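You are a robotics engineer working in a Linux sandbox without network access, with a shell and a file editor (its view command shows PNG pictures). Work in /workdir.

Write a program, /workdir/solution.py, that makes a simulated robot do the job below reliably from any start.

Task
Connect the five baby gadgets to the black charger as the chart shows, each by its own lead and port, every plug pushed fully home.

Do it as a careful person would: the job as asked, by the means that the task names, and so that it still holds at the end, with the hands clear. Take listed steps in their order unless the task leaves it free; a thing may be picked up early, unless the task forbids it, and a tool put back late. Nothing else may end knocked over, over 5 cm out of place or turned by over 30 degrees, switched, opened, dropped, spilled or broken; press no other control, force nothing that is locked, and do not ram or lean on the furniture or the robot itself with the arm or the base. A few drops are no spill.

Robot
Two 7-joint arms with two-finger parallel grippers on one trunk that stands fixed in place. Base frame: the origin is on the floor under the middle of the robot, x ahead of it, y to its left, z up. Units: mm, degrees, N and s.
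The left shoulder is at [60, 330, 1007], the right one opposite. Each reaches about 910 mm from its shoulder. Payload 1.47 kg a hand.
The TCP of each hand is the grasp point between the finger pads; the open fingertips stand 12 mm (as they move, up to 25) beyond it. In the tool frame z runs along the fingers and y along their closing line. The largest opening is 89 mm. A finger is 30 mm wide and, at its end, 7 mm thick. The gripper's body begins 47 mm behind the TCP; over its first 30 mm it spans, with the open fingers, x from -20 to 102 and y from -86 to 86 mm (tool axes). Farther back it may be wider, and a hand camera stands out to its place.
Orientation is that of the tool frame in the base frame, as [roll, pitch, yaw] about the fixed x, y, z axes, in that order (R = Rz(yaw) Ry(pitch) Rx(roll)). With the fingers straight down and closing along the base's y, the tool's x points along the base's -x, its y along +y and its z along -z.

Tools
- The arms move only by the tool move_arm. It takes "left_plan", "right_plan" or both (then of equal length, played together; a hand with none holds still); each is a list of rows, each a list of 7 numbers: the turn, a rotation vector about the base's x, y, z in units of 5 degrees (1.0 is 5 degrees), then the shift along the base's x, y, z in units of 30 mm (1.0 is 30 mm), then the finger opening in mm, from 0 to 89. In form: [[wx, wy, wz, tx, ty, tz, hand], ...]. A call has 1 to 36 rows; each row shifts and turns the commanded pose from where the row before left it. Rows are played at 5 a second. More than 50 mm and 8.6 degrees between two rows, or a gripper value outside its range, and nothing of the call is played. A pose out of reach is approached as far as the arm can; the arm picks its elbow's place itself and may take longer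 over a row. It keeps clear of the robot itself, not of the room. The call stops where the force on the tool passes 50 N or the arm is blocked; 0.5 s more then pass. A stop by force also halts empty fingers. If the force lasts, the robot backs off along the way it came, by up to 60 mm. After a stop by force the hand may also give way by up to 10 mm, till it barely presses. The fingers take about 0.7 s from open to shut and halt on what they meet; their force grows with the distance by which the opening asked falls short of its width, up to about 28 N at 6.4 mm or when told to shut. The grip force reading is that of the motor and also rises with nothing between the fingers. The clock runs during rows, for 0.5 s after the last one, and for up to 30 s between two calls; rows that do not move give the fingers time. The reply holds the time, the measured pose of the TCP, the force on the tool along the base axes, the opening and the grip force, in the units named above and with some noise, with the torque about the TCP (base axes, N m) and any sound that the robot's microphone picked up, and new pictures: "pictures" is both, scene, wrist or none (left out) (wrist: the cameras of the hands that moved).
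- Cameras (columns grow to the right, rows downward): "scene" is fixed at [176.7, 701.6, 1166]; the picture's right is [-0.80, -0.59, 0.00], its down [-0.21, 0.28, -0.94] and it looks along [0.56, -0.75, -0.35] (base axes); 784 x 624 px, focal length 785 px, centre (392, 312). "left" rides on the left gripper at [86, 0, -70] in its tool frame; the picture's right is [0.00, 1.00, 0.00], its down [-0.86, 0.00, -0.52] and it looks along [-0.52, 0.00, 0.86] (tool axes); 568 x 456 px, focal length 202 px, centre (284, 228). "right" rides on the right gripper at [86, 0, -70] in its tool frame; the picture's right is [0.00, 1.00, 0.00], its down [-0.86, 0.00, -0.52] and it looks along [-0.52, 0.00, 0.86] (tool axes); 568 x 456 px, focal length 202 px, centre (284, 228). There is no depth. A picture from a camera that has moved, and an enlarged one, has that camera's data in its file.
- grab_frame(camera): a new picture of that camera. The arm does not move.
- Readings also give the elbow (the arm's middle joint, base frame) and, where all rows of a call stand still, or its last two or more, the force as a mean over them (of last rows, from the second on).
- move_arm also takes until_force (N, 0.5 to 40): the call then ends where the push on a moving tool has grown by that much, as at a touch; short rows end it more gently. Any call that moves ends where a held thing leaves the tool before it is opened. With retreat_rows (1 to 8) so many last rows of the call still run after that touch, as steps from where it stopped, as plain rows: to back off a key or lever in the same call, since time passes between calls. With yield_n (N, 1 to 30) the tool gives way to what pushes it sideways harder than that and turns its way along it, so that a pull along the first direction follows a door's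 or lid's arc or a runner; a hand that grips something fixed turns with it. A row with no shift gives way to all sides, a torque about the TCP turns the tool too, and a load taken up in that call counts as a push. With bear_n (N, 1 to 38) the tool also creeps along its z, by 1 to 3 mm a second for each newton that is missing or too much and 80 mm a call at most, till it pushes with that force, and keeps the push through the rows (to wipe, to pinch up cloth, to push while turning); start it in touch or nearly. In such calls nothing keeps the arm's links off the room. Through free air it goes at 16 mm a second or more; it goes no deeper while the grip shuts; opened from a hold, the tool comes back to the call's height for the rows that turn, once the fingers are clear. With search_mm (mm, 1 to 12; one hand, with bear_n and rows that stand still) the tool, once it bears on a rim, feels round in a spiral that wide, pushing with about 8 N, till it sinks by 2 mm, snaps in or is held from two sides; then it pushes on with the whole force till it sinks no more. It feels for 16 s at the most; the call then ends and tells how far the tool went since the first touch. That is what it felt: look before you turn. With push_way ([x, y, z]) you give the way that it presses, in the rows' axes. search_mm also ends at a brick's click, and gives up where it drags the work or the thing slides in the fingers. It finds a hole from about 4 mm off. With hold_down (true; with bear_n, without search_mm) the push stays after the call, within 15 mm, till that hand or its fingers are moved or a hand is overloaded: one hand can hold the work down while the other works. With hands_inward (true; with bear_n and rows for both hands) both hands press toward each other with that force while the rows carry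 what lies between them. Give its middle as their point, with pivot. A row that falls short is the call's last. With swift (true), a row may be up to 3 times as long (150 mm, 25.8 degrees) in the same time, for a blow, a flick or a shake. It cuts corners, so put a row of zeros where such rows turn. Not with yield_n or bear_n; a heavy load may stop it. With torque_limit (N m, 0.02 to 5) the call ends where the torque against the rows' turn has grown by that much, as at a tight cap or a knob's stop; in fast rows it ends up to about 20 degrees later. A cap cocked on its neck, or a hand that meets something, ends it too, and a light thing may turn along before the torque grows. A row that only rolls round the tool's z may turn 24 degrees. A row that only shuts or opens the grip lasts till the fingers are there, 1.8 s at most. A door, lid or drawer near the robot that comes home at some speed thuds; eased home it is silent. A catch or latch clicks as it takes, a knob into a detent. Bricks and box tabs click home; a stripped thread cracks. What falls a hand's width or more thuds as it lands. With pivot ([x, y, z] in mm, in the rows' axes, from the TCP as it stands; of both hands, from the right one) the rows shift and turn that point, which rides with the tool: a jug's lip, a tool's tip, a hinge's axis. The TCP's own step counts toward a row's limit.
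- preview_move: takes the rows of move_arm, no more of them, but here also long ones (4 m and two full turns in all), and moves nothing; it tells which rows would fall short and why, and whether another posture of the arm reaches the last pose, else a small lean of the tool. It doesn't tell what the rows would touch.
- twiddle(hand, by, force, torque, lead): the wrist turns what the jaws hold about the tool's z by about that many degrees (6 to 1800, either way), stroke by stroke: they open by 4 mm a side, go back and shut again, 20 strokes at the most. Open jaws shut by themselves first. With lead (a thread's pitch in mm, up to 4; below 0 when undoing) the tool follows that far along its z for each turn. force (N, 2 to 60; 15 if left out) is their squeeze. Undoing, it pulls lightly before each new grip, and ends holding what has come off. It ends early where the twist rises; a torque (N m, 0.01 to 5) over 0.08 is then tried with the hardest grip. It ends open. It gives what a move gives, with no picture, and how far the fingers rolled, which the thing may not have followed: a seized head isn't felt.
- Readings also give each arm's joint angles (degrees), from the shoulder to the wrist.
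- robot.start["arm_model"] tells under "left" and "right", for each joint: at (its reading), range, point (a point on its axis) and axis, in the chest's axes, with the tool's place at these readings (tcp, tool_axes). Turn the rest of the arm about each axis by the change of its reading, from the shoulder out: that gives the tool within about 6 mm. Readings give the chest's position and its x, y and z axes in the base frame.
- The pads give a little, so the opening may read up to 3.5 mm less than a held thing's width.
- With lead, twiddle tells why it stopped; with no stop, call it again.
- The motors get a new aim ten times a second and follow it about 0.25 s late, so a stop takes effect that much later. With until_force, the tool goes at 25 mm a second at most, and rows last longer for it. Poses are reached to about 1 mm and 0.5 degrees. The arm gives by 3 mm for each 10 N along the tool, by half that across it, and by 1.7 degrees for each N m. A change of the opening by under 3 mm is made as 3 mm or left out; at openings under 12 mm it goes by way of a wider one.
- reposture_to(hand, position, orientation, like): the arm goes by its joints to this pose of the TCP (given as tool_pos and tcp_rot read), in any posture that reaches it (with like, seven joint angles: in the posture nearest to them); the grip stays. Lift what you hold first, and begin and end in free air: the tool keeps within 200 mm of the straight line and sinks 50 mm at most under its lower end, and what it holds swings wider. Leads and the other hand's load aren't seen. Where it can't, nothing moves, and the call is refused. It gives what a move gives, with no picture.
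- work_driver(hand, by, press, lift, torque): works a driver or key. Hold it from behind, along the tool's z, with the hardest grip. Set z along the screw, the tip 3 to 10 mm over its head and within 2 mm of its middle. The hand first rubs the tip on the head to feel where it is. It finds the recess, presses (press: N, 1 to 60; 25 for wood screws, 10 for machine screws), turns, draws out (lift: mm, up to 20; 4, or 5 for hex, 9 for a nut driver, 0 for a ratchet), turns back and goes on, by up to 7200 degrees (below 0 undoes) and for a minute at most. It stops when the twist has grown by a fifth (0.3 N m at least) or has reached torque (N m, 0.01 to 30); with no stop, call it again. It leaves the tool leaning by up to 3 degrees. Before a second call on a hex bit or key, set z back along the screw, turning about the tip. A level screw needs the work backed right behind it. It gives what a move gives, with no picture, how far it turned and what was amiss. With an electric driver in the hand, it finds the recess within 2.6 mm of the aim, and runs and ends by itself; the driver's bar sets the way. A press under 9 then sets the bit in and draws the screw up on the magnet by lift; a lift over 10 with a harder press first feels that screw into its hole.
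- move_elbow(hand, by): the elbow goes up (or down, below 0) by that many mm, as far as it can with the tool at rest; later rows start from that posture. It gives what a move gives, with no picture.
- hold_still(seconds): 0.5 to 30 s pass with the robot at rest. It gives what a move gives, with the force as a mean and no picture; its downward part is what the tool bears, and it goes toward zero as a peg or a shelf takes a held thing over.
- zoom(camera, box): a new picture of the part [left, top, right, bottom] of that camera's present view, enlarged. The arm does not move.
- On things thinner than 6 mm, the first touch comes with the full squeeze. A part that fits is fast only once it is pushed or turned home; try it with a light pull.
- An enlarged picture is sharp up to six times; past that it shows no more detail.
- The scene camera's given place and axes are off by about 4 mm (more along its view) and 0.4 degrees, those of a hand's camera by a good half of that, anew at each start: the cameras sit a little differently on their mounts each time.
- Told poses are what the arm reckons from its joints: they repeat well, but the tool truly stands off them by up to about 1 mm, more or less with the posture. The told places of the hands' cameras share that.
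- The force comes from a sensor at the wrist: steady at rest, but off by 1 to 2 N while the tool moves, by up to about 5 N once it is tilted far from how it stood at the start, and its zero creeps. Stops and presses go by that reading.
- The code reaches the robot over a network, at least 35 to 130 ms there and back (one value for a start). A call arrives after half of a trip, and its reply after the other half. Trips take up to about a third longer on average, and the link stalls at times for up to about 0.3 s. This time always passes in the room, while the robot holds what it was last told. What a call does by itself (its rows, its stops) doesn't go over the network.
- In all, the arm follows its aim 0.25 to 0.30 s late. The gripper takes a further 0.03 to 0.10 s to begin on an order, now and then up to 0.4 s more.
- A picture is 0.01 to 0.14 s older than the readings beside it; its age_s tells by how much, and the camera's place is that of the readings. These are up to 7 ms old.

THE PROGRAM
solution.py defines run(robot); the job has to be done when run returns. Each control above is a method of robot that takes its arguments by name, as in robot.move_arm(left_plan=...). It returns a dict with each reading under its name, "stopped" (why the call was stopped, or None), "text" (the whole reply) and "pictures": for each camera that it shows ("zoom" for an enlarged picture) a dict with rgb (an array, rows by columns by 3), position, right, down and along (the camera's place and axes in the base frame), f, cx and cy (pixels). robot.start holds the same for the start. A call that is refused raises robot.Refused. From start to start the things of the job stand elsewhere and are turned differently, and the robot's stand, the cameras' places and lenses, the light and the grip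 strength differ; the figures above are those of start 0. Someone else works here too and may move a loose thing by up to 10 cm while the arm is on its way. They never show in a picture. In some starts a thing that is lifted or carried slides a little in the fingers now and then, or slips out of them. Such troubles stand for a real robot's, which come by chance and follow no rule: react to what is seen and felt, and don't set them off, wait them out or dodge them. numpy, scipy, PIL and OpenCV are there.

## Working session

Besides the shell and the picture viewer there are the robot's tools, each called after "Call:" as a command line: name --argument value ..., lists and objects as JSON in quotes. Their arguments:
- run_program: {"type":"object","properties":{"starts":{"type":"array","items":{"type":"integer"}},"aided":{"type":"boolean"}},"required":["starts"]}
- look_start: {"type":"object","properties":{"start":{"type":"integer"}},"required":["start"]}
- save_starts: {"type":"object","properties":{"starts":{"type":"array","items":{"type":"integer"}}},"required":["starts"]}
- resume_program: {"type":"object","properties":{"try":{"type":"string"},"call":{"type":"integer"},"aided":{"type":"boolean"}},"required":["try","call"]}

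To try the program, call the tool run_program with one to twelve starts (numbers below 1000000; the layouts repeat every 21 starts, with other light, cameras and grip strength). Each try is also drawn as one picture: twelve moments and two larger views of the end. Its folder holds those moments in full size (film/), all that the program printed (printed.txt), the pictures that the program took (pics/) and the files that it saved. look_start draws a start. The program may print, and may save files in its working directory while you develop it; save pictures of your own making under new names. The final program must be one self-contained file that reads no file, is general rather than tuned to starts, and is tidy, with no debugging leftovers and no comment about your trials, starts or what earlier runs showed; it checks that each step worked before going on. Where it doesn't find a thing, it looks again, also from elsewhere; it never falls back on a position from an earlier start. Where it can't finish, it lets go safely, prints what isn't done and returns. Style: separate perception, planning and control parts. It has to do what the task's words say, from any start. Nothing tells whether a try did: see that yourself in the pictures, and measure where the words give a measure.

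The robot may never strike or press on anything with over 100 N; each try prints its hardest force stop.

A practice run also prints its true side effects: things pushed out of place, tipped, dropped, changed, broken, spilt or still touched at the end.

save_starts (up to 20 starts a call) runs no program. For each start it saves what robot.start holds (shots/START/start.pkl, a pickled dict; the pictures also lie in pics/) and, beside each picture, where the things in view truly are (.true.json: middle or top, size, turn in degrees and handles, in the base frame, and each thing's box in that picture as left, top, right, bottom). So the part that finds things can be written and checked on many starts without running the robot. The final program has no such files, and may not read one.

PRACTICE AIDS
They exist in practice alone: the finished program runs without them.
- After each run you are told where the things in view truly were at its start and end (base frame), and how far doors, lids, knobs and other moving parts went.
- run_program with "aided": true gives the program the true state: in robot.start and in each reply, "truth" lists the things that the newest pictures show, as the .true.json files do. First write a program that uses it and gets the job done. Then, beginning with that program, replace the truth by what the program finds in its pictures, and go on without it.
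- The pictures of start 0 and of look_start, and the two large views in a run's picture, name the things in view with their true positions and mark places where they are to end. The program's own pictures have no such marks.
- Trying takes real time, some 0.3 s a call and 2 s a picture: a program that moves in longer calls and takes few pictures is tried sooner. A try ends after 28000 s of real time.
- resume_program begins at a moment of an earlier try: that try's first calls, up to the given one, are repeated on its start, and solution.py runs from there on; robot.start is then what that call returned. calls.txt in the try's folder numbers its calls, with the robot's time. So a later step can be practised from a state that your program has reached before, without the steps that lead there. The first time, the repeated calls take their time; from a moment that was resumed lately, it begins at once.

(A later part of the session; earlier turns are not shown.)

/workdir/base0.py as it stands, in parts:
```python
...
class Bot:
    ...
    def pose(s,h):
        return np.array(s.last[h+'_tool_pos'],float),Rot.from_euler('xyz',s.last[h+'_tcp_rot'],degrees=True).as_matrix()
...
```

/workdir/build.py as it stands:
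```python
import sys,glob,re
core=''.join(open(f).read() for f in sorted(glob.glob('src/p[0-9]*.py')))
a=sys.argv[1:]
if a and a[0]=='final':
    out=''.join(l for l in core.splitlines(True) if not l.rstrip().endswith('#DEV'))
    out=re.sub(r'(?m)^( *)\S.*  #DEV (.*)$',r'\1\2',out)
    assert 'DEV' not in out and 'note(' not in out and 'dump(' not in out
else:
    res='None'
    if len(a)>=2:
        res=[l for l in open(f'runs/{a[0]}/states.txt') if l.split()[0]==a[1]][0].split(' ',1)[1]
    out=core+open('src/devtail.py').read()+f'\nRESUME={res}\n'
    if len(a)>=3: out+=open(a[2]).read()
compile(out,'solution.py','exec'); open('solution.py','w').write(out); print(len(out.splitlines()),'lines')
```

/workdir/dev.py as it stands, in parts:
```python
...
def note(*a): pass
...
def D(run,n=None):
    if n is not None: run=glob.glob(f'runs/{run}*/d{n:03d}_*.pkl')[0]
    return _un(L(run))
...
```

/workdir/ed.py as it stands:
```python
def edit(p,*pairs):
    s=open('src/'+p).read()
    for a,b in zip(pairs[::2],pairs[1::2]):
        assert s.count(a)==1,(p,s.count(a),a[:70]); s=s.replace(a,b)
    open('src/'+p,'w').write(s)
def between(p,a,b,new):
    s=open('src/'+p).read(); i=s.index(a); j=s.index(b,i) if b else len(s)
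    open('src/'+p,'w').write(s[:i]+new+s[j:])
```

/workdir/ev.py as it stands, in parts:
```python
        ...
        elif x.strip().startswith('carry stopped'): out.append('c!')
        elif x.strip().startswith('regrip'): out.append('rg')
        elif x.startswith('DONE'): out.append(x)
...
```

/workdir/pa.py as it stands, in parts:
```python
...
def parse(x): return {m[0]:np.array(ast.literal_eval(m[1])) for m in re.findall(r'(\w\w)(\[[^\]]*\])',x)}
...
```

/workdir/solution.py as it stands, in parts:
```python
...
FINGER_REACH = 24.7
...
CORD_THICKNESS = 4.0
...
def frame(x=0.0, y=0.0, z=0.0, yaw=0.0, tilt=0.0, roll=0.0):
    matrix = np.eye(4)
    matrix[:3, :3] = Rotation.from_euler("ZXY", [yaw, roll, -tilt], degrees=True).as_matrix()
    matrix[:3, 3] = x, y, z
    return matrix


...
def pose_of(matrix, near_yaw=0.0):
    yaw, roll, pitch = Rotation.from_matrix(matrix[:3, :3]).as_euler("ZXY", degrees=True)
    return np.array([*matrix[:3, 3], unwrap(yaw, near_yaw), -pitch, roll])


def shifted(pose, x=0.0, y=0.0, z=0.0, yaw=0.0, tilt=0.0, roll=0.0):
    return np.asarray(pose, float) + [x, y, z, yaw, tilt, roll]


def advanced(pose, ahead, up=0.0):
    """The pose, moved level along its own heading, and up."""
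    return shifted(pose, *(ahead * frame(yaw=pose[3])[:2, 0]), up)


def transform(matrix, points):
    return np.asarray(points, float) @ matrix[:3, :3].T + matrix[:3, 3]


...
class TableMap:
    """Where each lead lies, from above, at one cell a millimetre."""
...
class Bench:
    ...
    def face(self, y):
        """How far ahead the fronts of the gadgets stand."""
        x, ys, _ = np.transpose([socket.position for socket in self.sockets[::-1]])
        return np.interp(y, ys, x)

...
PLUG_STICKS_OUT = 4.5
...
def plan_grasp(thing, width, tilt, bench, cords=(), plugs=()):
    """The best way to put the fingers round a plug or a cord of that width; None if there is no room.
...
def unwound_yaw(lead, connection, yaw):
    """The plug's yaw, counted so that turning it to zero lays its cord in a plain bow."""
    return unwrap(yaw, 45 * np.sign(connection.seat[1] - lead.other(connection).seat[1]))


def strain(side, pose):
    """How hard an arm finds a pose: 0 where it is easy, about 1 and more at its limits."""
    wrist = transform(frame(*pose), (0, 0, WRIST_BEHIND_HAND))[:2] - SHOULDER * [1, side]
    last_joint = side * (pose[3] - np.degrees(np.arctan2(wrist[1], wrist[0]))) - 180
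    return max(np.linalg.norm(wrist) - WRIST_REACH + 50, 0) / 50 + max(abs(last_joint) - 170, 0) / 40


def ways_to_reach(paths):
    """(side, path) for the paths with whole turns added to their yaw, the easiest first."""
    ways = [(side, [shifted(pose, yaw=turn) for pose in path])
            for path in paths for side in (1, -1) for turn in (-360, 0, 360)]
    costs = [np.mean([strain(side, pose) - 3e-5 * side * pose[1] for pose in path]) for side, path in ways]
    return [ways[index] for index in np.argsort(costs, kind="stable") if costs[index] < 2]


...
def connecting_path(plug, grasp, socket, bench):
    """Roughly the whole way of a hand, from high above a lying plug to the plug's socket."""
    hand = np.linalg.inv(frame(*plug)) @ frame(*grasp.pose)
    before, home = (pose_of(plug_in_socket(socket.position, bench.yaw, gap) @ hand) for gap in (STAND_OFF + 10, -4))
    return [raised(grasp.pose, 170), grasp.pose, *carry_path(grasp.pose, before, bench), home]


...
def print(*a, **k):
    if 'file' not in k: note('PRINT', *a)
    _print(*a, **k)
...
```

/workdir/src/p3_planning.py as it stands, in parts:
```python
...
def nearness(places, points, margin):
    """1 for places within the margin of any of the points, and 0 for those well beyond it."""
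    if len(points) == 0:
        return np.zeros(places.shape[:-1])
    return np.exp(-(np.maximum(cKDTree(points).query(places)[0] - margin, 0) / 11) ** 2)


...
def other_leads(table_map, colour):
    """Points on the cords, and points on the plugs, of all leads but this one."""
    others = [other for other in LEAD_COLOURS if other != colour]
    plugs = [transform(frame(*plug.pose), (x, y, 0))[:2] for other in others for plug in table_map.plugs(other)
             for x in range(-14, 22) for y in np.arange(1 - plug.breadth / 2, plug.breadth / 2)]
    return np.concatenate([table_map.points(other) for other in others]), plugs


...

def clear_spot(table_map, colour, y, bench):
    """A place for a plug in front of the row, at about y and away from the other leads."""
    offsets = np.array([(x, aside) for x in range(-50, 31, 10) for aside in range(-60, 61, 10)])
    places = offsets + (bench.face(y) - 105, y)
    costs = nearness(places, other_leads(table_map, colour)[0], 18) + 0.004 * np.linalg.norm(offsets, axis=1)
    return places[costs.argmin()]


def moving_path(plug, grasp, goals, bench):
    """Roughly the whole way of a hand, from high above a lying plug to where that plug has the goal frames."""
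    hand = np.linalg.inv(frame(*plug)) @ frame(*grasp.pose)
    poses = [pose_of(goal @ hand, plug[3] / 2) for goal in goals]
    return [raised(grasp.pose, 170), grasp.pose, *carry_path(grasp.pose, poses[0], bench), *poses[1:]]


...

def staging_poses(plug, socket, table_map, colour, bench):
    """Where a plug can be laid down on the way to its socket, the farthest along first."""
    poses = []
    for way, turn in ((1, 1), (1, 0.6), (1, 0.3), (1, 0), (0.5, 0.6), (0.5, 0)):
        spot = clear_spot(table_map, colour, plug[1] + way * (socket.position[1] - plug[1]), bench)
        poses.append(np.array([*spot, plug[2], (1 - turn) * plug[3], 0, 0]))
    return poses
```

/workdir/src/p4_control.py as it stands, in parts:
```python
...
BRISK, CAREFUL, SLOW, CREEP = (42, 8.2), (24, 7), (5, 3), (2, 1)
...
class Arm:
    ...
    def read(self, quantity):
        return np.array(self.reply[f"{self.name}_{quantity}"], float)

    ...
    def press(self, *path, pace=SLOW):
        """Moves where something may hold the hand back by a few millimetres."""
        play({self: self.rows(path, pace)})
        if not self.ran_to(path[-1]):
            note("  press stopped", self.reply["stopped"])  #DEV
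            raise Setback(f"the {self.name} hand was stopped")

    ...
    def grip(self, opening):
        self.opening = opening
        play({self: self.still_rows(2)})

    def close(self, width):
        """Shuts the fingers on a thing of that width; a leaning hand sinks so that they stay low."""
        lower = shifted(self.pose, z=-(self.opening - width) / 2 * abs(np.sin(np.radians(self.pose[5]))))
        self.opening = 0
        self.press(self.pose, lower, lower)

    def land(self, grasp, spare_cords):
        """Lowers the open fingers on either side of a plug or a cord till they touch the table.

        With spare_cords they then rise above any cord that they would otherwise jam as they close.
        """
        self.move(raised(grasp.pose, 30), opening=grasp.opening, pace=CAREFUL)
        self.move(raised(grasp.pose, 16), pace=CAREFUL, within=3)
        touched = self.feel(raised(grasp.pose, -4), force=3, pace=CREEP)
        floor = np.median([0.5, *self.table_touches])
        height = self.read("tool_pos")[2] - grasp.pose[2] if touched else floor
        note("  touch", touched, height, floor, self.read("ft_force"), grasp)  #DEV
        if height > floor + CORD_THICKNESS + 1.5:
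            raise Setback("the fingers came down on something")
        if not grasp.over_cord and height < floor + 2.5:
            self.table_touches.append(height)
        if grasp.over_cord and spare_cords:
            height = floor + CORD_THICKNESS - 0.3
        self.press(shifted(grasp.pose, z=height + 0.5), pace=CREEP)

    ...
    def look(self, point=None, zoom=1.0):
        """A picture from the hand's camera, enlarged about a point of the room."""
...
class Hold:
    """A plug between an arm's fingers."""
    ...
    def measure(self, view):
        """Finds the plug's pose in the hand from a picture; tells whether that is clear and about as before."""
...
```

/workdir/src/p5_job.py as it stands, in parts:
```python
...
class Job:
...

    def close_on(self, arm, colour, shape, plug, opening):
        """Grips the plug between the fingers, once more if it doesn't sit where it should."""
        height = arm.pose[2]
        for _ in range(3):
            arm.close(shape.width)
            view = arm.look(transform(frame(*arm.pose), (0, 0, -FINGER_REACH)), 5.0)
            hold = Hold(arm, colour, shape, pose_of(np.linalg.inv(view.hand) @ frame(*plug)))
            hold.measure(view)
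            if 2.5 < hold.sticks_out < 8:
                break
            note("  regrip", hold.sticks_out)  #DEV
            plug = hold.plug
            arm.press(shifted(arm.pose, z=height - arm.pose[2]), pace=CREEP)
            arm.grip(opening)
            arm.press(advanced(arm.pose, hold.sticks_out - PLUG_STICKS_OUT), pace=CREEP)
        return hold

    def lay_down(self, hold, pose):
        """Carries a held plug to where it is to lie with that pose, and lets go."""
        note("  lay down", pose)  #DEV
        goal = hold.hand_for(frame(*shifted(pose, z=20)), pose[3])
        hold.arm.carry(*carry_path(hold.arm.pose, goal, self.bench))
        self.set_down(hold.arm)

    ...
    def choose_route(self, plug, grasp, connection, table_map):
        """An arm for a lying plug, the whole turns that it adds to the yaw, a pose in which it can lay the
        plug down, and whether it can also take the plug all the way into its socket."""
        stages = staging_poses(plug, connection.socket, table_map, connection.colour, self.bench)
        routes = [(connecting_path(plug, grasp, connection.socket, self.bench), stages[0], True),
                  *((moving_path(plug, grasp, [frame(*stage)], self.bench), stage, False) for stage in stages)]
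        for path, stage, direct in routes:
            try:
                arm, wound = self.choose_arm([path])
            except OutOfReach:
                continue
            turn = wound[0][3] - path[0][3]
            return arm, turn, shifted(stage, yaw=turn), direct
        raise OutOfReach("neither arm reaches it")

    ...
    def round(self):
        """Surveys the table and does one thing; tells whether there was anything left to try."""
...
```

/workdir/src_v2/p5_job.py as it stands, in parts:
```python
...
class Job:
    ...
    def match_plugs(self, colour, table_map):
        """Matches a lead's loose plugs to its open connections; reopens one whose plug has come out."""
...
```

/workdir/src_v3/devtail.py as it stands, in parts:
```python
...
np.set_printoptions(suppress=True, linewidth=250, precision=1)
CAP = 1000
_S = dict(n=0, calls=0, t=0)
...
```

```bash
cd /workdir && cat > e.py <<'E'
from ed import *
between('p5_job.py','    def close_on(','    def lay_down(','''    def close_on(self, arm, colour, shape, plug, opening):
        """Grips the plug between the fingers, once more if it doesn't sit where it should."""
        height = arm.pose[2]
        for last in (False, False, True):
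            arm.close(shape.width)
            view = arm.look(transform(frame(*arm.pose), (0, 0, -FINGER_REACH)), 5.0)
            hold = Hold(arm, colour, shape, pose_of(np.linalg.inv(view.hand) @ frame(*plug)))
            hold.measure(view)
            if last or 2.5 < hold.sticks_out < 8:
                return hold
            note("  regrip", hold.sticks_out)  #DEV
            plug = hold.plug
            arm.press(shifted(arm.pose, z=height - arm.pose[2]), pace=CREEP)
            arm.grip(opening)
            arm.press(advanced(arm.pose, hold.sticks_out - PLUG_STICKS_OUT), pace=CREEP)

''')
edit('p4_control.py','height = floor + CORD_THICKNESS - 0.3','height = max(height, floor + CORD_THICKNESS - 0.3)')
E
python e.py; python build.py; python - <<'E'
import ast,builtins,sys
src=open('/workdir/solution.py').read(); t=ast.parse(src)
names={n.id for n in ast.walk(t) if isinstance(n,ast.Name) and isinstance(n.ctx,ast.Load)}
defs={n.id for n in ast.walk(t) if isinstance(n,ast.Name) and isinstance(n.ctx,ast.Store)}|{n.name for n in ast.walk(t) if isinstance(n,(ast.FunctionDef,ast.ClassDef))}|{a.arg for n in ast.walk(t) if isinstance(n,ast.arguments) for a in n.args+n.kwonlyargs+[x for x in (n.vararg,n.kwarg) if x]}|{(a.asname or a.name) for n in ast.walk(t) if isinstance(n,(ast.Import,ast.ImportFrom)) for a in n.names}|{n.name for n in ast.walk(t) if isinstance(n,ast.ExceptHandler)}
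print('undefined',names-defs-set(dir(builtins)))
attrs={n.attr for n in ast.walk(t) if isinstance(n,ast.Attribute)}
print('unused',[n.name for n in ast.walk(t) if isinstance(n,(ast.FunctionDef,ast.ClassDef)) and n.name not in names|attrs],[x.id for n in t.body if isinstance(n,ast.Assign) for x in ast.walk(n.targets[0]) if isinstance(x,ast.Name) and x.id not in names])
E
cat > t.py <<'E'
exec(open('dev.py').read())
import time
fs=sorted(glob.glob('runs/015_start16/d*_survey.pkl'))
for f in fs[8:10]:
    d=D(f); b=d['bench']; face=b.face(b.middle)
    m=TableMap(d['views'],b.table,(face-260,b.middle-560),(face-4,b.middle+560))
    leads=d['leads']; s={e:x for l in leads for e,x in match_plugs(l,m).items()}
    l=[l for l in leads if l.colour=='red'][0]; c=l.ends[0]; sg=s[c]
    plug=np.array([*sg.pose[:3],unwound_yaw(l,c,sg.pose[3]),0,0]); g=plan_grasp(plug,18,4,b)
    t=time.time(); st=staging_poses(plug,c.socket,m,'red',b); print(plug,c.socket.position,time.time()-t)
    for p in [connecting_path(plug,g,c.socket,b)]+[moving_path(plug,g,[frame(*x)],b) for x in st]:
        print(p[-1],[(sd,w[0][3].round(),round(max(strain(sd,q) for q in w),2)) for sd,w in ways_to_reach([p])])
E
python t.py
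```

```text
2038 lines
undefined set()
unused ['extra', '__init__', '__str__', '__str__', '__init__', '__init__', '__init__', '__init__', '__init__', '__init__', '__getattr__'] []
[ 558.28 -185.35  746.19   76.67    0.      0.  ] [687.61 -10.46 777.48] 0.6499414443969727
[670.42 -10.45 797.17  -0.03   4.     0.  ] [(-1, np.float64(-283.0), np.float64(1.14)), (1, np.float64(77.0), np.float64(1.3)), (-1, np.float64(77.0), np.float64(1.82))]
[605.42  29.54 765.87   0.     4.     0.  ] [(-1, np.float64(-283.0), np.float64(1.11)), (1, np.float64(77.0), np.float64(1.3)), (-1, np.float64(77.0), np.float64(1.82))]
[606.43  25.87 765.87  30.67   4.     0.  ] [(-1, np.float64(-283.0), np.float64(0.31)), (1, np.float64(77.0), np.float64(1.3)), (-1, np.float64(77.0), np.float64(1.82))]
[608.35  23.75 765.87  53.67   4.     0.  ] [(-1, np.float64(-283.0), 0.0), (1, np.float64(77.0), np.float64(1.3)), (-1, np.float64(77.0), np.float64(1.82))]
[610.95  22.54 765.87  76.67   4.     0.  ] [(-1, np.float64(-283.0), 0.0), (1, np.float64(77.0), np.float64(1.3)), (-1, np.float64(77.0), np.float64(1.82))]
[556.68 -91.57 765.87  30.67   4.     0.  ] [(-1, np.float64(-283.0), np.float64(0.12)), (1, np.float64(77.0), np.float64(1.3)), (-1, np.float64(77.0), np.float64(1.82))]
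[561.2  -94.9  765.87  76.67   4.     0.  ] [(-1, np.float64(-283.0), 0.0), (1, np.float64(77.0), np.float64(1.3)), (-1, np.float64(77.0), np.float64(1.82))]
[ 558.63 -185.12  746.19   75.99    0.      0.  ] [687.61 -10.46 777.48] 0.6353633403778076
[670.42 -10.45 797.17  -0.03   4.     0.  ] [(-1, np.float64(-284.0), np.float64(1.14)), (1, np.float64(76.0), np.float64(1.3)), (-1, np.float64(76.0), np.float64(1.8))]
[605.42  29.54 765.87   0.     4.     0.  ] [(-1, np.float64(-284.0), np.float64(1.11)), (1, np.float64(76.0), np.float64(1.3)), (-1, np.float64(76.0), np.float64(1.8))]
[606.41  25.9  765.87  30.4    4.     0.  ] [(-1, np.float64(-284.0), np.float64(0.32)), (1, np.float64(76.0), np.float64(1.3)), (-1, np.float64(76.0), np.float64(1.8))]
[608.3   23.78 765.87  53.19   4.    -0.  ] [(-1, np.float64(-284.0), 0.0), (1, np.float64(76.0), np.float64(1.3)), (-1, np.float64(76.0), np.float64(1.8))]
[610.87  22.56 765.87  75.99   4.     0.  ] [(-1, np.float64(-284.0), 0.0), (1, np.float64(76.0), np.float64(1.3)), (-1, np.float64(76.0), np.float64(1.8))]
[556.66 -91.43 765.87  30.4    4.     0.  ] [(-1, np.float64(-284.0), np.float64(0.13)), (1, np.float64(76.0), np.float64(1.3)), (-1, np.float64(76.0), np.float64(1.8))]
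[561.12 -94.77 765.87  75.99   4.     0.  ] [(-1, np.float64(-284.0), 0.0), (1, np.float64(76.0), np.float64(1.3)), (-1, np.float64(76.0), np.float64(1.8))]
```

```bash
cd /workdir && cat > e.py <<'E'
from ed import *
edit('p3_planning.py','''def clear_spot(table_map, colour, y, bench):
    """A place for a plug in front of the row, at about y and away from the other leads."""''','''def clear_spot(y, cords, bench):
    """A place for a plug in front of the row, at about y and away from these points on cords."""''',
'nearness(places, other_leads(table_map, colour)[0], 18)','nearness(places, cords, 18)',
'def staging_poses(plug, socket, table_map, colour, bench):','def staging_poses(plug, socket, cords, bench):',
'clear_spot(table_map, colour, plug[1] + way * (socket.position[1] - plug[1]), bench)','clear_spot(plug[1] + way * (socket.position[1] - plug[1]), cords, bench)')
edit('p5_job.py','staging_poses(plug, connection.socket, table_map, connection.colour, self.bench)','staging_poses(plug, connection.socket, other_leads(table_map, connection.colour)[0], self.bench)')
edit('devtail.py','CAP = 1000','CAP = 1300')
E
python e.py; python build.py final && python build.py; sed -i "s/elif x.strip().startswith('regrip'): out.append('rg')/elif x.strip().startswith('regrip'): out.append('rg')\n        elif x.strip().startswith('lay down'): out.append('LAY')\n        elif x.strip().startswith('again'): out.append('AGAIN')\n        elif x.strip().startswith('feel'): out.append('f')\n        elif x.strip().startswith('roll '): out.append('ROLL')/" ev.py
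```

```text
1929 lines
2038 lines
```

Call:
run_program --starts '[44,46,47,49,50,52,55,56,58,59,60,62]'

```text
start 44: the program ran to its end; ended at 604 s after 506 calls; force stops 0; side effects: none; picture: runs/018_start44/film.png
truly, at the start (base frame, mm): yellow lead middle [616.0, 186.0, 743.0]; large yellow plug middle [627.0, 39.0, 746.0], turned -174.0 degrees; small yellow plug middle [596.0, 331.0, 746.0], turned 14.0 degrees; blue lead middle [595.0, 48.0, 743.0]; large blue plug middle [599.0, -165.0, 746.0], turned -180.0 degrees; small blue plug middle [594.0, 260.0, 746.0], turned -5.0 degrees; green lead middle [567.0, -90.0, 743.0]; large green plug middle [571.0, 122.0, 746.0], turned -1.0 degrees; small green plug middle [563.0, -302.0, 746.0], turned 179.0 degrees; red lead middle [625.0, -236.0, 743.0]; large red plug middle [627.0, -88.0, 746.0], turned -1.0 degrees; small red plug middle [623.0, -383.0, 746.0], turned 179.0 degrees; purple lead middle [542.0, -157.0, 743.0]; large purple plug middle [529.0, 65.0, 746.0], turned 3.0 degrees; small purple plug middle [554.0, -378.0, 746.0], turned -177.0 degrees; milk warmer middle [726.0, -134.0, 806.0], turned -90.0 degrees
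truly, at the end (base frame, mm): yellow lead middle [596.0, 159.0, 766.0]; large yellow plug middle [674.0, 104.0, 777.0], turned -89.0 degrees; small yellow plug middle [673.0, 200.0, 777.0], turned -90.0 degrees; blue lead middle [581.0, 192.0, 757.0]; large blue plug middle [674.0, 67.0, 777.0], turned -90.0 degrees; small blue plug middle [675.0, 315.0, 777.0], turned -90.0 degrees; green lead middle [588.0, -107.0, 757.0]; large green plug middle [674.0, 29.0, 777.0], turned -90.0 degrees; small green plug middle [673.0, -243.0, 777.0], turned -90.0 degrees; red lead middle [599.0, -74.0, 763.0]; large red plug middle [674.0, -9.0, 777.0], turned -90.0 degrees; small red plug middle [675.0, -135.0, 777.0], turned -90.0 degrees; purple lead middle [589.0, -200.0, 760.0]; large purple plug middle [674.0, -47.0, 777.0], turned -90.0 degrees; small purple plug middle [673.0, -355.0, 777.0], turned -91.0 degrees; stroller fan middle [727.0, -243.0, 820.0], turned -90.0 degrees
All ten plugs are home.

start 46: the program ran to its end; ended at 656 s after 559 calls; force stops 0; side effects: none; picture: runs/018_start46/film.png
truly, at the start (base frame, mm): yellow lead middle [635.0, 171.0, 743.0]; large yellow plug middle [644.0, 24.0, 746.0], turned -176.0 degrees; small yellow plug middle [626.0, 317.0, 746.0], turned 4.0 degrees; blue lead middle [607.0, -26.0, 743.0]; large blue plug middle [596.0, -238.0, 746.0], turned 177.0 degrees; small blue plug middle [618.0, 187.0, 746.0], turned -3.0 degrees; green lead middle [541.0, -39.0, 743.0]; large green plug middle [526.0, 173.0, 746.0], turned 5.0 degrees; small green plug middle [552.0, -250.0, 746.0], turned -177.0 degrees; red lead middle [636.0, -190.0, 743.0]; large red plug middle [642.0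, -43.0, 746.0], turned -2.0 degrees; small red plug middle [630.0, -338.0, 746.0], turned 178.0 degrees; purple lead middle [534.0, -204.0, 743.0]; large purple plug middle [525.0, 19.0, 746.0], turned 3.0 degrees; small purple plug middle [541.0, -425.0, 746.0], turned -178.0 degrees
truly, at the end (base frame, mm): yellow lead middle [597.0, 146.0, 768.0]; large yellow plug middle [674.0, 86.0, 777.0], turned -90.0 degrees; small yellow plug middle [673.0, 202.0, 777.0], turned -90.0 degrees; blue lead middle [585.0, 182.0, 757.0]; large blue plug middle [674.0, 48.0, 777.0], turned -91.0 degrees; small blue plug middle [675.0, 311.0, 777.0], turned -90.0 degrees; green lead middle [582.0, -116.0, 757.0]; large green plug middle [674.0, 9.0, 777.0], turned -90.0 degrees; small green plug middle [673.0, -243.0, 777.0], turned -90.0 degrees; red lead middle [598.0, -88.0, 764.0]; large red plug middle [674.0, -29.0, 777.0], turned -90.0 degrees; small red plug middle [675.0, -142.0, 777.0], turned -90.0 degrees; purple lead middle [583.0, -210.0, 760.0]; large purple plug middle [674.0, -67.0, 777.0], turned -90.0 degrees; small purple plug middle [673.0, -356.0, 778.0], turned -90.0 degrees; stroller fan middle [727.0, -243.0, 820.0], turned -90.0 degrees
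All ten plugs are home.

start 47: the program ran to its end; ended at 1302 s after 907 calls; force stops 0; side effects: chg yellow lead a on the floor; chg yellow lead b on the floor; chg blue lead a on the floor; chg blue lead b on the floor; chg green lead a on the floor; chg green lead b on the floor; picture: runs/018_start47/film.png
truly, at the start (base frame, mm): yellow lead middle [600.0, 171.0, 743.0]; large yellow plug middle [645.0, 31.0, 746.0], turned -167.0 degrees; small yellow plug middle [553.0, 310.0, 746.0], turned 16.0 degrees; blue lead middle [597.0, 150.0, 745.0]; large blue plug middle [577.0, -61.0, 746.0], turned 175.0 degrees; small blue plug middle [615.0, 362.0, 746.0], turned -2.0 degrees; green lead middle [588.0, 53.0, 746.0]; large green plug middle [597.0, 265.0, 749.0], turned 62.0 degrees; small green plug middle [579.0, -158.0, 747.0], turned 89.0 degrees; red lead middle [601.0, -158.0, 743.0]; large red plug middle [639.0, -17.0, 746.0], turned -23.0 degrees; small red plug middle [581.0, -304.0, 746.0], turned 173.0 degrees; purple lead middle [519.0, -93.0, 743.0]; large purple plug middle [528.0, 129.0, 746.0], turned -2.0 degrees; small purple plug middle [509.0, -314.0, 746.0], turned 178.0 degrees; sound machine middle [709.0, 262.0, 781.0], turned -90.0 degrees
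truly, at the end (base frame, mm): yellow lead middle [344.0, 2.0, 10.0]; large yellow plug middle [203.0, -34.0, 6.0], turned -76.0 degrees; blue lead middle [480.0, 385.0, 4.0]; large blue plug middle [499.0, 283.0, 6.0], turned -48.0 degrees; green lead middle [306.0, -74.0, 5.0]; large green plug middle [335.0, -16.0, 10.0], turned 150.0 degrees; small green plug middle [459.0, -70.0, 6.0], turned -61.0 degrees; red lead middle [601.0, -26.0, 761.0]; large red plug middle [674.0, 42.0, 777.0], turned -90.0 degrees; small red plug middle [675.0, -83.0, 777.0], turned -90.0 degrees; purple lead middle [589.0, -149.0, 761.0]; large purple plug middle [674.0, 4.0, 777.0], turned -90.0 degrees; small purple plug middle [673.0, -303.0, 778.0], turned -90.0 degrees; stroller fan middle [727.0, -193.0, 820.0], turned -90.0 degrees; sound machine middle [727.0, 262.0, 781.0], turned -90.0 degrees; night light middle [727.0, 372.0, 809.0], turned -90.0 degrees
red lead: the fingers are not closed on the cord alone
red lead: there is no room for the fingers
red lead: the fingers are not closed on the cord alone
red lead: the fingers are not closed on the cord alone
red lead: there is no room for the fingers
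green lead: there is no room for the fingers
green lead: there is no room for the fingers
green lead: the fingers are not closed on the cord alone
green lead: the fingers are not closed on the plug alone
yellow lead: its plug is not to be seen
yellow lead: its plug is not to be seen
yellow lead: its plug is not to be seen
yellow lead: its plug is not to be seen

start 49: the program ran to its end; ended at 591 s after 508 calls; force stops 0; side effects: none; picture: runs/018_start49/film.png
truly, at the start (base frame, mm): yellow lead middle [665.0, 198.0, 743.0]; large yellow plug middle [679.0, 51.0, 746.0], turned -175.0 degrees; small yellow plug middle [652.0, 343.0, 746.0], turned 5.0 degrees; blue lead middle [643.0, 63.0, 743.0]; large blue plug middle [660.0, -149.0, 746.0], turned -175.0 degrees; small blue plug middle [627.0, 275.0, 746.0], turned 5.0 degrees; green lead middle [589.0, -50.0, 743.0]; large green plug middle [564.0, 161.0, 746.0], turned 7.0 degrees; small green plug middle [613.0, -260.0, 746.0], turned -173.0 degrees; red lead middle [684.0, -192.0, 743.0]; large red plug middle [687.0, -44.0, 746.0], turned -1.0 degrees; small red plug middle [681.0, -340.0, 746.0], turned 179.0 degrees; purple lead middle [593.0, -193.0, 743.0]; large purple plug middle [560.0, 27.0, 746.0], turned 9.0 degrees; small purple plug middle [626.0, -412.0, 746.0], turned -171.0 degrees; stroller fan middle [776.0, -243.0, 820.0], turned -90.0 degrees
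truly, at the end (base frame, mm): yellow lead middle [645.0, 151.0, 768.0]; large yellow plug middle [724.0, 102.0, 777.0], turned -90.0 degrees; small yellow plug middle [723.0, 194.0, 777.0], turned -91.0 degrees; blue lead middle [634.0, 193.0, 757.0]; large blue plug middle [724.0, 64.0, 777.0], turned -90.0 degrees; small blue plug middle [725.0, 323.0, 777.0], turned -90.0 degrees; green lead middle [637.0, -109.0, 757.0]; large green plug middle [724.0, 26.0, 777.0], turned -89.0 degrees; small green plug middle [723.0, -243.0, 777.0], turned -90.0 degrees; red lead middle [650.0, -79.0, 764.0]; large red plug middle [724.0, -12.0, 777.0], turned -90.0 degrees; small red plug middle [725.0, -142.0, 777.0], turned -90.0 degrees; purple lead middle [639.0, -202.0, 762.0]; large purple plug middle [724.0, -50.0, 777.0], turned -89.0 degrees; small purple plug middle [723.0, -356.0, 778.0], turned -90.0 degrees; stroller fan middle [777.0, -243.0, 820.0], turned -90.0 degrees
All ten plugs are home.

start 50: the program ran to its end; ended at 601 s after 501 calls; force stops 0; side effects: none; picture: runs/018_start50/film.png
truly, at the start (base frame, mm): yellow lead middle [629.0, 159.0, 743.0]; large yellow plug middle [624.0, 11.0, 746.0], turned 178.0 degrees; small yellow plug middle [633.0, 305.0, 746.0], turned -2.0 degrees; blue lead middle [583.0, 26.0, 743.0]; large blue plug middle [600.0, -185.0, 746.0], turned -170.0 degrees; small blue plug middle [582.0, 239.0, 746.0], turned 2.0 degrees; green lead middle [599.0, -75.0, 743.0]; large green plug middle [619.0, 136.0, 746.0], turned -5.0 degrees; small green plug middle [581.0, -286.0, 746.0], turned 179.0 degrees; red lead middle [617.0, -212.0, 743.0]; large red plug middle [624.0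, -64.0, 746.0], turned -3.0 degrees; small red plug middle [609.0, -359.0, 746.0], turned 177.0 degrees; purple lead middle [524.0, -110.0, 743.0]; large purple plug middle [523.0, 112.0, 746.0], turned 0.0 degrees; small purple plug middle [525.0, -331.0, 746.0], turned -180.0 degrees; sound machine middle [707.0, 206.0, 781.0], turned -84.0 degrees
truly, at the end (base frame, mm): yellow lead middle [596.0, 158.0, 768.0]; large yellow plug middle [674.0, 103.0, 777.0], turned -90.0 degrees; small yellow plug middle [673.0, 206.0, 777.0], turned -90.0 degrees; blue lead middle [582.0, 189.0, 757.0]; large blue plug middle [674.0, 65.0, 777.0], turned -90.0 degrees; small blue plug middle [675.0, 315.0, 777.0], turned -90.0 degrees; green lead middle [587.0, -109.0, 757.0]; large green plug middle [674.0, 27.0, 777.0], turned -90.0 degrees; small green plug middle [673.0, -242.0, 777.0], turned -90.0 degrees; red lead middle [599.0, -77.0, 766.0]; large red plug middle [674.0, -11.0, 777.0], turned -90.0 degrees; small red plug middle [675.0, -139.0, 777.0], turned -90.0 degrees; purple lead middle [588.0, -203.0, 763.0]; large purple plug middle [674.0, -50.0, 777.0], turned -89.0 degrees; small purple plug middle [673.0, -356.0, 777.0], turned -91.0 degrees; stroller fan middle [727.0, -242.0, 820.0], turned -90.0 degrees
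All ten plugs are home.

start 52: the program ran to its end; ended at 852 s after 652 calls; force stops 1, the hardest at 50 N; side effects: none; picture: runs/018_start52/film.png
truly, at the start (base frame, mm): yellow lead middle [619.0, 180.0, 743.0]; large yellow plug middle [638.0, 34.0, 746.0], turned -173.0 degrees; small yellow plug middle [600.0, 325.0, 746.0], turned 8.0 degrees; blue lead middle [604.0, 35.0, 743.0]; large blue plug middle [594.0, -177.0, 746.0], turned 176.0 degrees; small blue plug middle [620.0, 247.0, 746.0], turned -6.0 degrees; green lead middle [559.0, -25.0, 743.0]; large green plug middle [571.0, 187.0, 746.0], turned -3.0 degrees; small green plug middle [546.0, -236.0, 746.0], turned 178.0 degrees; red lead middle [629.0, -212.0, 743.0]; large red plug middle [640.0, -65.0, 746.0], turned -4.0 degrees; small red plug middle [618.0, -360.0, 746.0], turned 176.0 degrees; purple lead middle [564.0, -193.0, 743.0]; large purple plug middle [583.0, 29.0, 746.0], turned -6.0 degrees; small purple plug middle [539.0, -413.0, 746.0], turned 174.0 degrees; sound machine middle [702.0, 205.0, 781.0], turned -100.0 degrees
truly, at the end (base frame, mm): yellow lead middle [598.0, 158.0, 761.0]; large yellow plug middle [674.0, 106.0, 777.0], turned -89.0 degrees; small yellow plug middle [673.0, 204.0, 777.0], turned -90.0 degrees; blue lead middle [588.0, 183.0, 758.0]; large blue plug middle [674.0, 69.0, 777.0], turned -89.0 degrees; small blue plug middle [675.0, 320.0, 777.0], turned -90.0 degrees; green lead middle [587.0, -105.0, 760.0]; large green plug middle [674.0, 31.0, 777.0], turned -90.0 degrees; small green plug middle [673.0, -241.0, 777.0], turned -90.0 degrees; red lead middle [600.0, -73.0, 763.0]; large red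 plug middle [674.0, -7.0, 777.0], turned -90.0 degrees; small red plug middle [675.0, -134.0, 777.0], turned -90.0 degrees; purple lead middle [589.0, -197.0, 759.0]; large purple plug middle [674.0, -45.0, 777.0], turned -90.0 degrees; small purple plug middle [673.0, -349.0, 777.0], turned -90.0 degrees; sound machine middle [727.0, 204.0, 781.0], turned -90.0 degrees
red lead: the left hand was stopped
red lead: the left hand was stopped
All ten plugs are home.

start 55: the program ran to its end; ended at 743 s after 576 calls; force stops 0; side effects: none; picture: runs/018_start55/film.png
truly, at the start (base frame, mm): yellow lead middle [578.0, 171.0, 743.0]; large yellow plug middle [605.0, 26.0, 749.0], turned -168.0 degrees; small yellow plug middle [556.0, 315.0, 746.0], turned 5.0 degrees; blue lead middle [605.0, 16.0, 743.0]; large blue plug middle [600.0, -196.0, 746.0], turned 179.0 degrees; small blue plug middle [611.0, 229.0, 746.0], turned -1.0 degrees; green lead middle [576.0, -73.0, 744.0]; large green plug middle [619.0, 134.0, 747.0], turned -19.0 degrees; small green plug middle [557.0, -283.0, 746.0], turned 176.0 degrees; red lead middle [619.0, -225.0, 743.0]; large red plug middle [637.0, -78.0, 746.0], turned -7.0 degrees; small red plug middle [602.0, -372.0, 746.0], turned 173.0 degrees; purple lead middle [515.0, -133.0, 743.0]; large purple plug middle [516.0, 89.0, 746.0], turned 0.0 degrees; small purple plug middle [514.0, -355.0, 746.0], turned 180.0 degrees; sound machine middle [726.0, 202.0, 781.0], turned -90.0 degrees
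truly, at the end (base frame, mm): yellow lead middle [595.0, 161.0, 768.0]; large yellow plug middle [674.0, 112.0, 777.0], turned -90.0 degrees; small yellow plug middle [673.0, 202.0, 778.0], turned -90.0 degrees; blue lead middle [582.0, 198.0, 757.0]; large blue plug middle [674.0, 75.0, 777.0], turned -90.0 degrees; small blue plug middle [675.0, 323.0, 777.0], turned -90.0 degrees; green lead middle [590.0, -104.0, 757.0]; large green plug middle [674.0, 36.0, 777.0], turned -90.0 degrees; small green plug middle [673.0, -243.0, 777.0], turned -90.0 degrees; red lead middle [601.0, -72.0, 765.0]; large red plug middle [674.0, -2.0, 777.0], turned -90.0 degrees; small red plug middle [675.0, -139.0, 777.0], turned -90.0 degrees; purple lead middle [590.0, -194.0, 763.0]; large purple plug middle [674.0, -40.0, 778.0], turned -90.0 degrees; small purple plug middle [673.0, -351.0, 777.0], turned -91.0 degrees; stroller fan middle [727.0, -243.0, 820.0], turned -90.0 degrees
yellow lead: the fingers are not closed on the cord alone
All ten plugs are home.

start 56: the program ran to its end; ended at 616 s after 484 calls; force stops 0; side effects: none; picture: runs/018_start56/film.png
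truly, at the start (base frame, mm): yellow lead middle [617.0, 323.0, 743.0]; large yellow plug middle [630.0, 176.0, 746.0], turned -175.0 degrees; small yellow plug middle [603.0, 469.0, 746.0], turned 5.0 degrees; blue lead middle [571.0, 141.0, 743.0]; large blue plug middle [589.0, -71.0, 748.0], turned -176.0 degrees; small blue plug middle [556.0, 353.0, 746.0], turned 4.0 degrees; green lead middle [562.0, 55.0, 743.0]; large green plug middle [533.0, 266.0, 746.0], turned 8.0 degrees; small green plug middle [589.0, -154.0, 746.0], turned -172.0 degrees; red lead middle [639.0, -132.0, 743.0]; large red plug middle [625.0, 14.0, 746.0], turned 6.0 degrees; small red plug middle [654.0, -279.0, 746.0], turned -174.0 degrees; purple lead middle [512.0, -49.0, 743.0]; large purple plug middle [517.0, 174.0, 746.0], turned -1.0 degrees; small purple plug middle [508.0, -270.0, 746.0], turned 179.0 degrees; sound machine middle [715.0, 298.0, 781.0], turned -90.0 degrees
truly, at the end (base frame, mm): yellow lead middle [595.0, 258.0, 768.0]; large yellow plug middle [674.0, 208.0, 777.0], turned -89.0 degrees; small yellow plug middle [673.0, 299.0, 777.0], turned -91.0 degrees; blue lead middle [579.0, 288.0, 757.0]; large blue plug middle [674.0, 170.0, 777.0], turned -90.0 degrees; small blue plug middle [675.0, 406.0, 777.0], turned -90.0 degrees; green lead middle [588.0, -5.0, 757.0]; large green plug middle [674.0, 132.0, 777.0], turned -89.0 degrees; small green plug middle [673.0, -142.0, 777.0], turned -90.0 degrees; red lead middle [599.0, 29.0, 764.0]; large red plug middle [674.0, 94.0, 777.0], turned -90.0 degrees; small red plug middle [675.0, -32.0, 777.0], turned -90.0 degrees; purple lead middle [590.0, -98.0, 763.0]; large purple plug middle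 [674.0, 56.0, 778.0], turned -90.0 degrees; small purple plug middle [673.0, -254.0, 777.0], turned -90.0 degrees; stroller fan middle [727.0, -142.0, 820.0], turned -90.0 degrees
All ten plugs are home.

start 58: the program ran to its end; ended at 940 s after 689 calls; force stops 1, the hardest at 50 N; side effects: none; picture: runs/018_start58/film.png
truly, at the start (base frame, mm): yellow lead middle [630.0, 201.0, 743.0]; large yellow plug middle [625.0, 53.0, 746.0], turned 178.0 degrees; small yellow plug middle [635.0, 347.0, 746.0], turned -2.0 degrees; blue lead middle [577.0, 80.0, 743.0]; large blue plug middle [576.0, -132.0, 746.0], turned 176.0 degrees; small blue plug middle [564.0, 292.0, 746.0], turned 3.0 degrees; green lead middle [596.0, 9.0, 744.0]; large green plug middle [539.0, 211.0, 746.0], turned 27.0 degrees; small green plug middle [598.0, -199.0, 746.0], turned 172.0 degrees; red lead middle [633.0, -242.0, 743.0]; large red plug middle [628.0, -95.0, 746.0], turned 2.0 degrees; small red plug middle [637.0, -390.0, 746.0], turned -178.0 degrees; purple lead middle [522.0, -187.0, 743.0]; large purple plug middle [519.0, 36.0, 746.0], turned 1.0 degrees; small purple plug middle [525.0, -408.0, 746.0], turned -179.0 degrees; stroller fan middle [689.0, -234.0, 820.0], turned -89.0 degrees
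truly, at the end (base frame, mm): yellow lead middle [599.0, 154.0, 766.0]; large yellow plug middle [674.0, 89.0, 777.0], turned -90.0 degrees; small yellow plug middle [673.0, 204.0, 777.0], turned -90.0 degrees; blue lead middle [589.0, 174.0, 756.0]; large blue plug middle [674.0, 51.0, 777.0], turned -90.0 degrees; small blue plug middle [675.0, 315.0, 777.0], turned -90.0 degrees; green lead middle [582.0, -114.0, 757.0]; large green plug middle [674.0, 13.0, 777.0], turned -90.0 degrees; small green plug middle [673.0, -235.0, 777.0], turned -90.0 degrees; red lead middle [605.0, -99.0, 768.0]; large red plug middle [674.0, -25.0, 777.0], turned -90.0 degrees; small red plug middle [675.0, -133.0, 777.0], turned -90.0 degrees; purple lead middle [586.0, -210.0, 761.0]; large purple plug middle [674.0, -63.0, 777.0], turned -89.0 degrees; small purple plug middle [673.0, -360.0, 777.0], turned -90.0 degrees; sound machine middle [727.0, 204.0, 781.0], turned -90.0 degrees
yellow lead: the right hand did not get where it should
yellow lead: there is no bare cord to take
All ten plugs are home.

start 59: the program ran to its end; ended at 644 s after 531 calls; force stops 1, the hardest at 50 N; side effects: none; picture: runs/018_start59/film.png
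truly, at the start (base frame, mm): yellow lead middle [613.0, 259.0, 743.0]; large yellow plug middle [628.0, 113.0, 746.0], turned -174.0 degrees; small yellow plug middle [599.0, 405.0, 746.0], turned 6.0 degrees; blue lead middle [577.0, 102.0, 743.0]; large blue plug middle [585.0, -110.0, 746.0], turned -178.0 degrees; small blue plug middle [570.0, 315.0, 746.0], turned 2.0 degrees; green lead middle [559.0, 2.0, 743.0]; large green plug middle [546.0, 213.0, 746.0], turned 2.0 degrees; small green plug middle [590.0, -207.0, 746.0], turned -167.0 degrees; red lead middle [622.0, -179.0, 743.0]; large red plug middle [628.0, -32.0, 746.0], turned -2.0 degrees; small red plug middle [616.0, -327.0, 746.0], turned 178.0 degrees; purple lead middle [551.0, -118.0, 743.0]; large purple plug middle [526.0, 103.0, 746.0], turned 7.0 degrees; small purple plug middle [579.0, -337.0, 746.0], turned -174.0 degrees
truly, at the end (base frame, mm): yellow lead middle [596.0, 215.0, 767.0]; large yellow plug middle [674.0, 163.0, 777.0], turned -89.0 degrees; small yellow plug middle [673.0, 257.0, 777.0], turned -90.0 degrees; blue lead middle [582.0, 249.0, 757.0]; large blue plug middle [674.0, 125.0, 777.0], turned -90.0 degrees; small blue plug middle [675.0, 374.0, 777.0], turned -89.0 degrees; green lead middle [592.0, -55.0, 758.0]; large green plug middle [674.0, 87.0, 777.0], turned -90.0 degrees; small green plug middle [673.0, -198.0, 778.0], turned -90.0 degrees; red lead middle [601.0, -22.0, 764.0]; large red plug middle [674.0, 49.0, 777.0], turned -90.0 degrees; small red plug middle [675.0, -84.0, 777.0], turned -90.0 degrees; purple lead middle [594.0, -148.0, 764.0]; large purple plug middle [674.0, 11.0, 777.0], turned -90.0 degrees; small purple plug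 middle [673.0, -309.0, 778.0], turned -90.0 degrees; stroller fan middle [727.0, -198.0, 820.0], turned -90.0 degrees
All ten plugs are home.

start 60: the program ran to its end; ended at 1301 s after 1031 calls; force stops 7, the hardest at 66 N; side effects: none; picture: runs/018_start60/film.png
truly, at the start (base frame, mm): yellow lead middle [648.0, 229.0, 743.0]; large yellow plug middle [646.0, 81.0, 746.0], turned 179.0 degrees; small yellow plug middle [650.0, 375.0, 746.0], turned -1.0 degrees; blue lead middle [607.0, 45.0, 744.0]; large blue plug middle [574.0, -164.0, 746.0], turned 171.0 degrees; small blue plug middle [606.0, 255.0, 746.0], turned 11.0 degrees; green lead middle [596.0, -48.0, 743.0]; large green plug middle [576.0, 162.0, 746.0], turned -2.0 degrees; small green plug middle [598.0, -257.0, 746.0], turned 172.0 degrees; red lead middle [601.0, -213.0, 743.0]; large red plug middle [636.0, -70.0, 746.0], turned -13.0 degrees; small red plug middle [566.0, -357.0, 746.0], turned 166.0 degrees; purple lead middle [515.0, -133.0, 743.0]; large purple plug middle [512.0, 89.0, 746.0], turned 1.0 degrees; small purple plug middle [518.0, -355.0, 746.0], turned -179.0 degrees; sound machine middle [726.0, 202.0, 781.0], turned -90.0 degrees
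truly, at the end (base frame, mm): yellow lead middle [595.0, 163.0, 769.0]; large yellow plug middle [674.0, 114.0, 777.0], turned -89.0 degrees; small yellow plug middle [673.0, 202.0, 777.0], turned -90.0 degrees; blue lead middle [579.0, 196.0, 757.0]; large blue plug middle [674.0, 77.0, 777.0], turned -90.0 degrees; small blue plug middle [675.0, 313.0, 777.0], turned -90.0 degrees; green lead middle [546.0, -414.0, 756.0]; large green plug middle [577.0, -291.0, 751.0], turned 102.0 degrees; small green plug middle [584.0, -427.0, 776.0], turned -17.0 degrees; red lead middle [605.0, -74.0, 761.0]; large red plug middle [673.0, -1.0, 777.0], turned -85.0 degrees; small red plug middle [675.0, -130.0, 777.0], turned -89.0 degrees; purple lead middle [515.0, -134.0, 743.0]; large purple plug middle [512.0, 88.0, 746.0], turned 1.0 degrees; small purple plug middle [518.0, -355.0, 746.0], turned -180.0 degrees; stroller fan middle [603.0, -374.0, 820.0], turned -21.0 degrees
red lead: there is no room for the fingers
red lead: there is no room for the fingers
red lead: there is no room for the fingers
red lead: the fingers are not closed on the cord alone
red lead: there is no room for the fingers
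red lead: there is no room for the fingers
red lead: there is no room for the fingers
red lead: there is no room for the fingers
red lead: there is no room for the fingers
red lead: its lead caught on something
green lead: the left hand did not get where it should
green lead: there is no room for the fingers
green lead: it can't be made out
green lead: it can't be made out
green lead: it is no longer where it was
green lead: the right hand did not get where it should
green lead: the right hand did not get where it should
green lead: the fingers came down on something
green lead: the right hand did not get where it should
green lead: the right hand did not get where it should
green lead: it is no longer where it was
green lead: there is no bare cord to take
green lead: the right hand did not get where it should
green lead: the right hand did not get where it should
green lead: its plug is not to be seen
green lead: its plug is not to be seen
green lead: the right hand did not get where it should
green lead: its plug is not to be seen
green lead: its plug is not to be seen
green lead: the fingers came down on something
green lead: the right hand did not get where it should
green lead: the fingers came down on something
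purple lead: the fingers came down on something

start 62: the program ran to its end; ended at 609 s after 504 calls; force stops 0; side effects: none; picture: runs/018_start62/film.png
truly, at the start (base frame, mm): yellow lead middle [627.0, 159.0, 743.0]; large yellow plug middle [622.0, 12.0, 746.0], turned 178.0 degrees; small yellow plug middle [633.0, 305.0, 746.0], turned -2.0 degrees; blue lead middle [604.0, 1.0, 743.0]; large blue plug middle [596.0, -211.0, 746.0], turned 178.0 degrees; small blue plug middle [614.0, 214.0, 746.0], turned -2.0 degrees; green lead middle [564.0, -83.0, 743.0]; large green plug middle [566.0, 129.0, 746.0], turned -1.0 degrees; small green plug middle [562.0, -294.0, 746.0], turned 179.0 degrees; red lead middle [630.0, -224.0, 743.0]; large red plug middle [625.0, -76.0, 746.0], turned 2.0 degrees; small red plug middle [635.0, -372.0, 746.0], turned -178.0 degrees; purple lead middle [528.0, -143.0, 743.0]; large purple plug middle [508.0, 79.0, 746.0], turned 5.0 degrees; small purple plug middle [547.0, -363.0, 746.0], turned -175.0 degrees; milk warmer middle [705.0, -131.0, 806.0], turned -85.0 degrees
truly, at the end (base frame, mm): yellow lead middle [596.0, 159.0, 767.0]; large yellow plug middle [674.0, 107.0, 777.0], turned -90.0 degrees; small yellow plug middle [673.0, 202.0, 777.0], turned -90.0 degrees; blue lead middle [581.0, 192.0, 757.0]; large blue plug middle [674.0, 70.0, 777.0], turned -90.0 degrees; small blue plug middle [675.0, 315.0, 777.0], turned -90.0 degrees; green lead middle [586.0, -102.0, 757.0]; large green plug middle [674.0, 31.0, 777.0], turned -89.0 degrees; small green plug middle [673.0, -235.0, 777.0], turned -90.0 degrees; red lead middle [599.0, -71.0, 764.0]; large red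 plug middle [674.0, -7.0, 777.0], turned -90.0 degrees; small red plug middle [675.0, -131.0, 777.0], turned -90.0 degrees; purple lead middle [594.0, -204.0, 764.0]; large purple plug middle [674.0, -45.0, 778.0], turned -90.0 degrees; small purple plug middle [673.0, -365.0, 777.0], turned -91.0 degrees; stroller fan middle [727.0, -235.0, 820.0], turned -90.0 degrees
All ten plugs are home.
```

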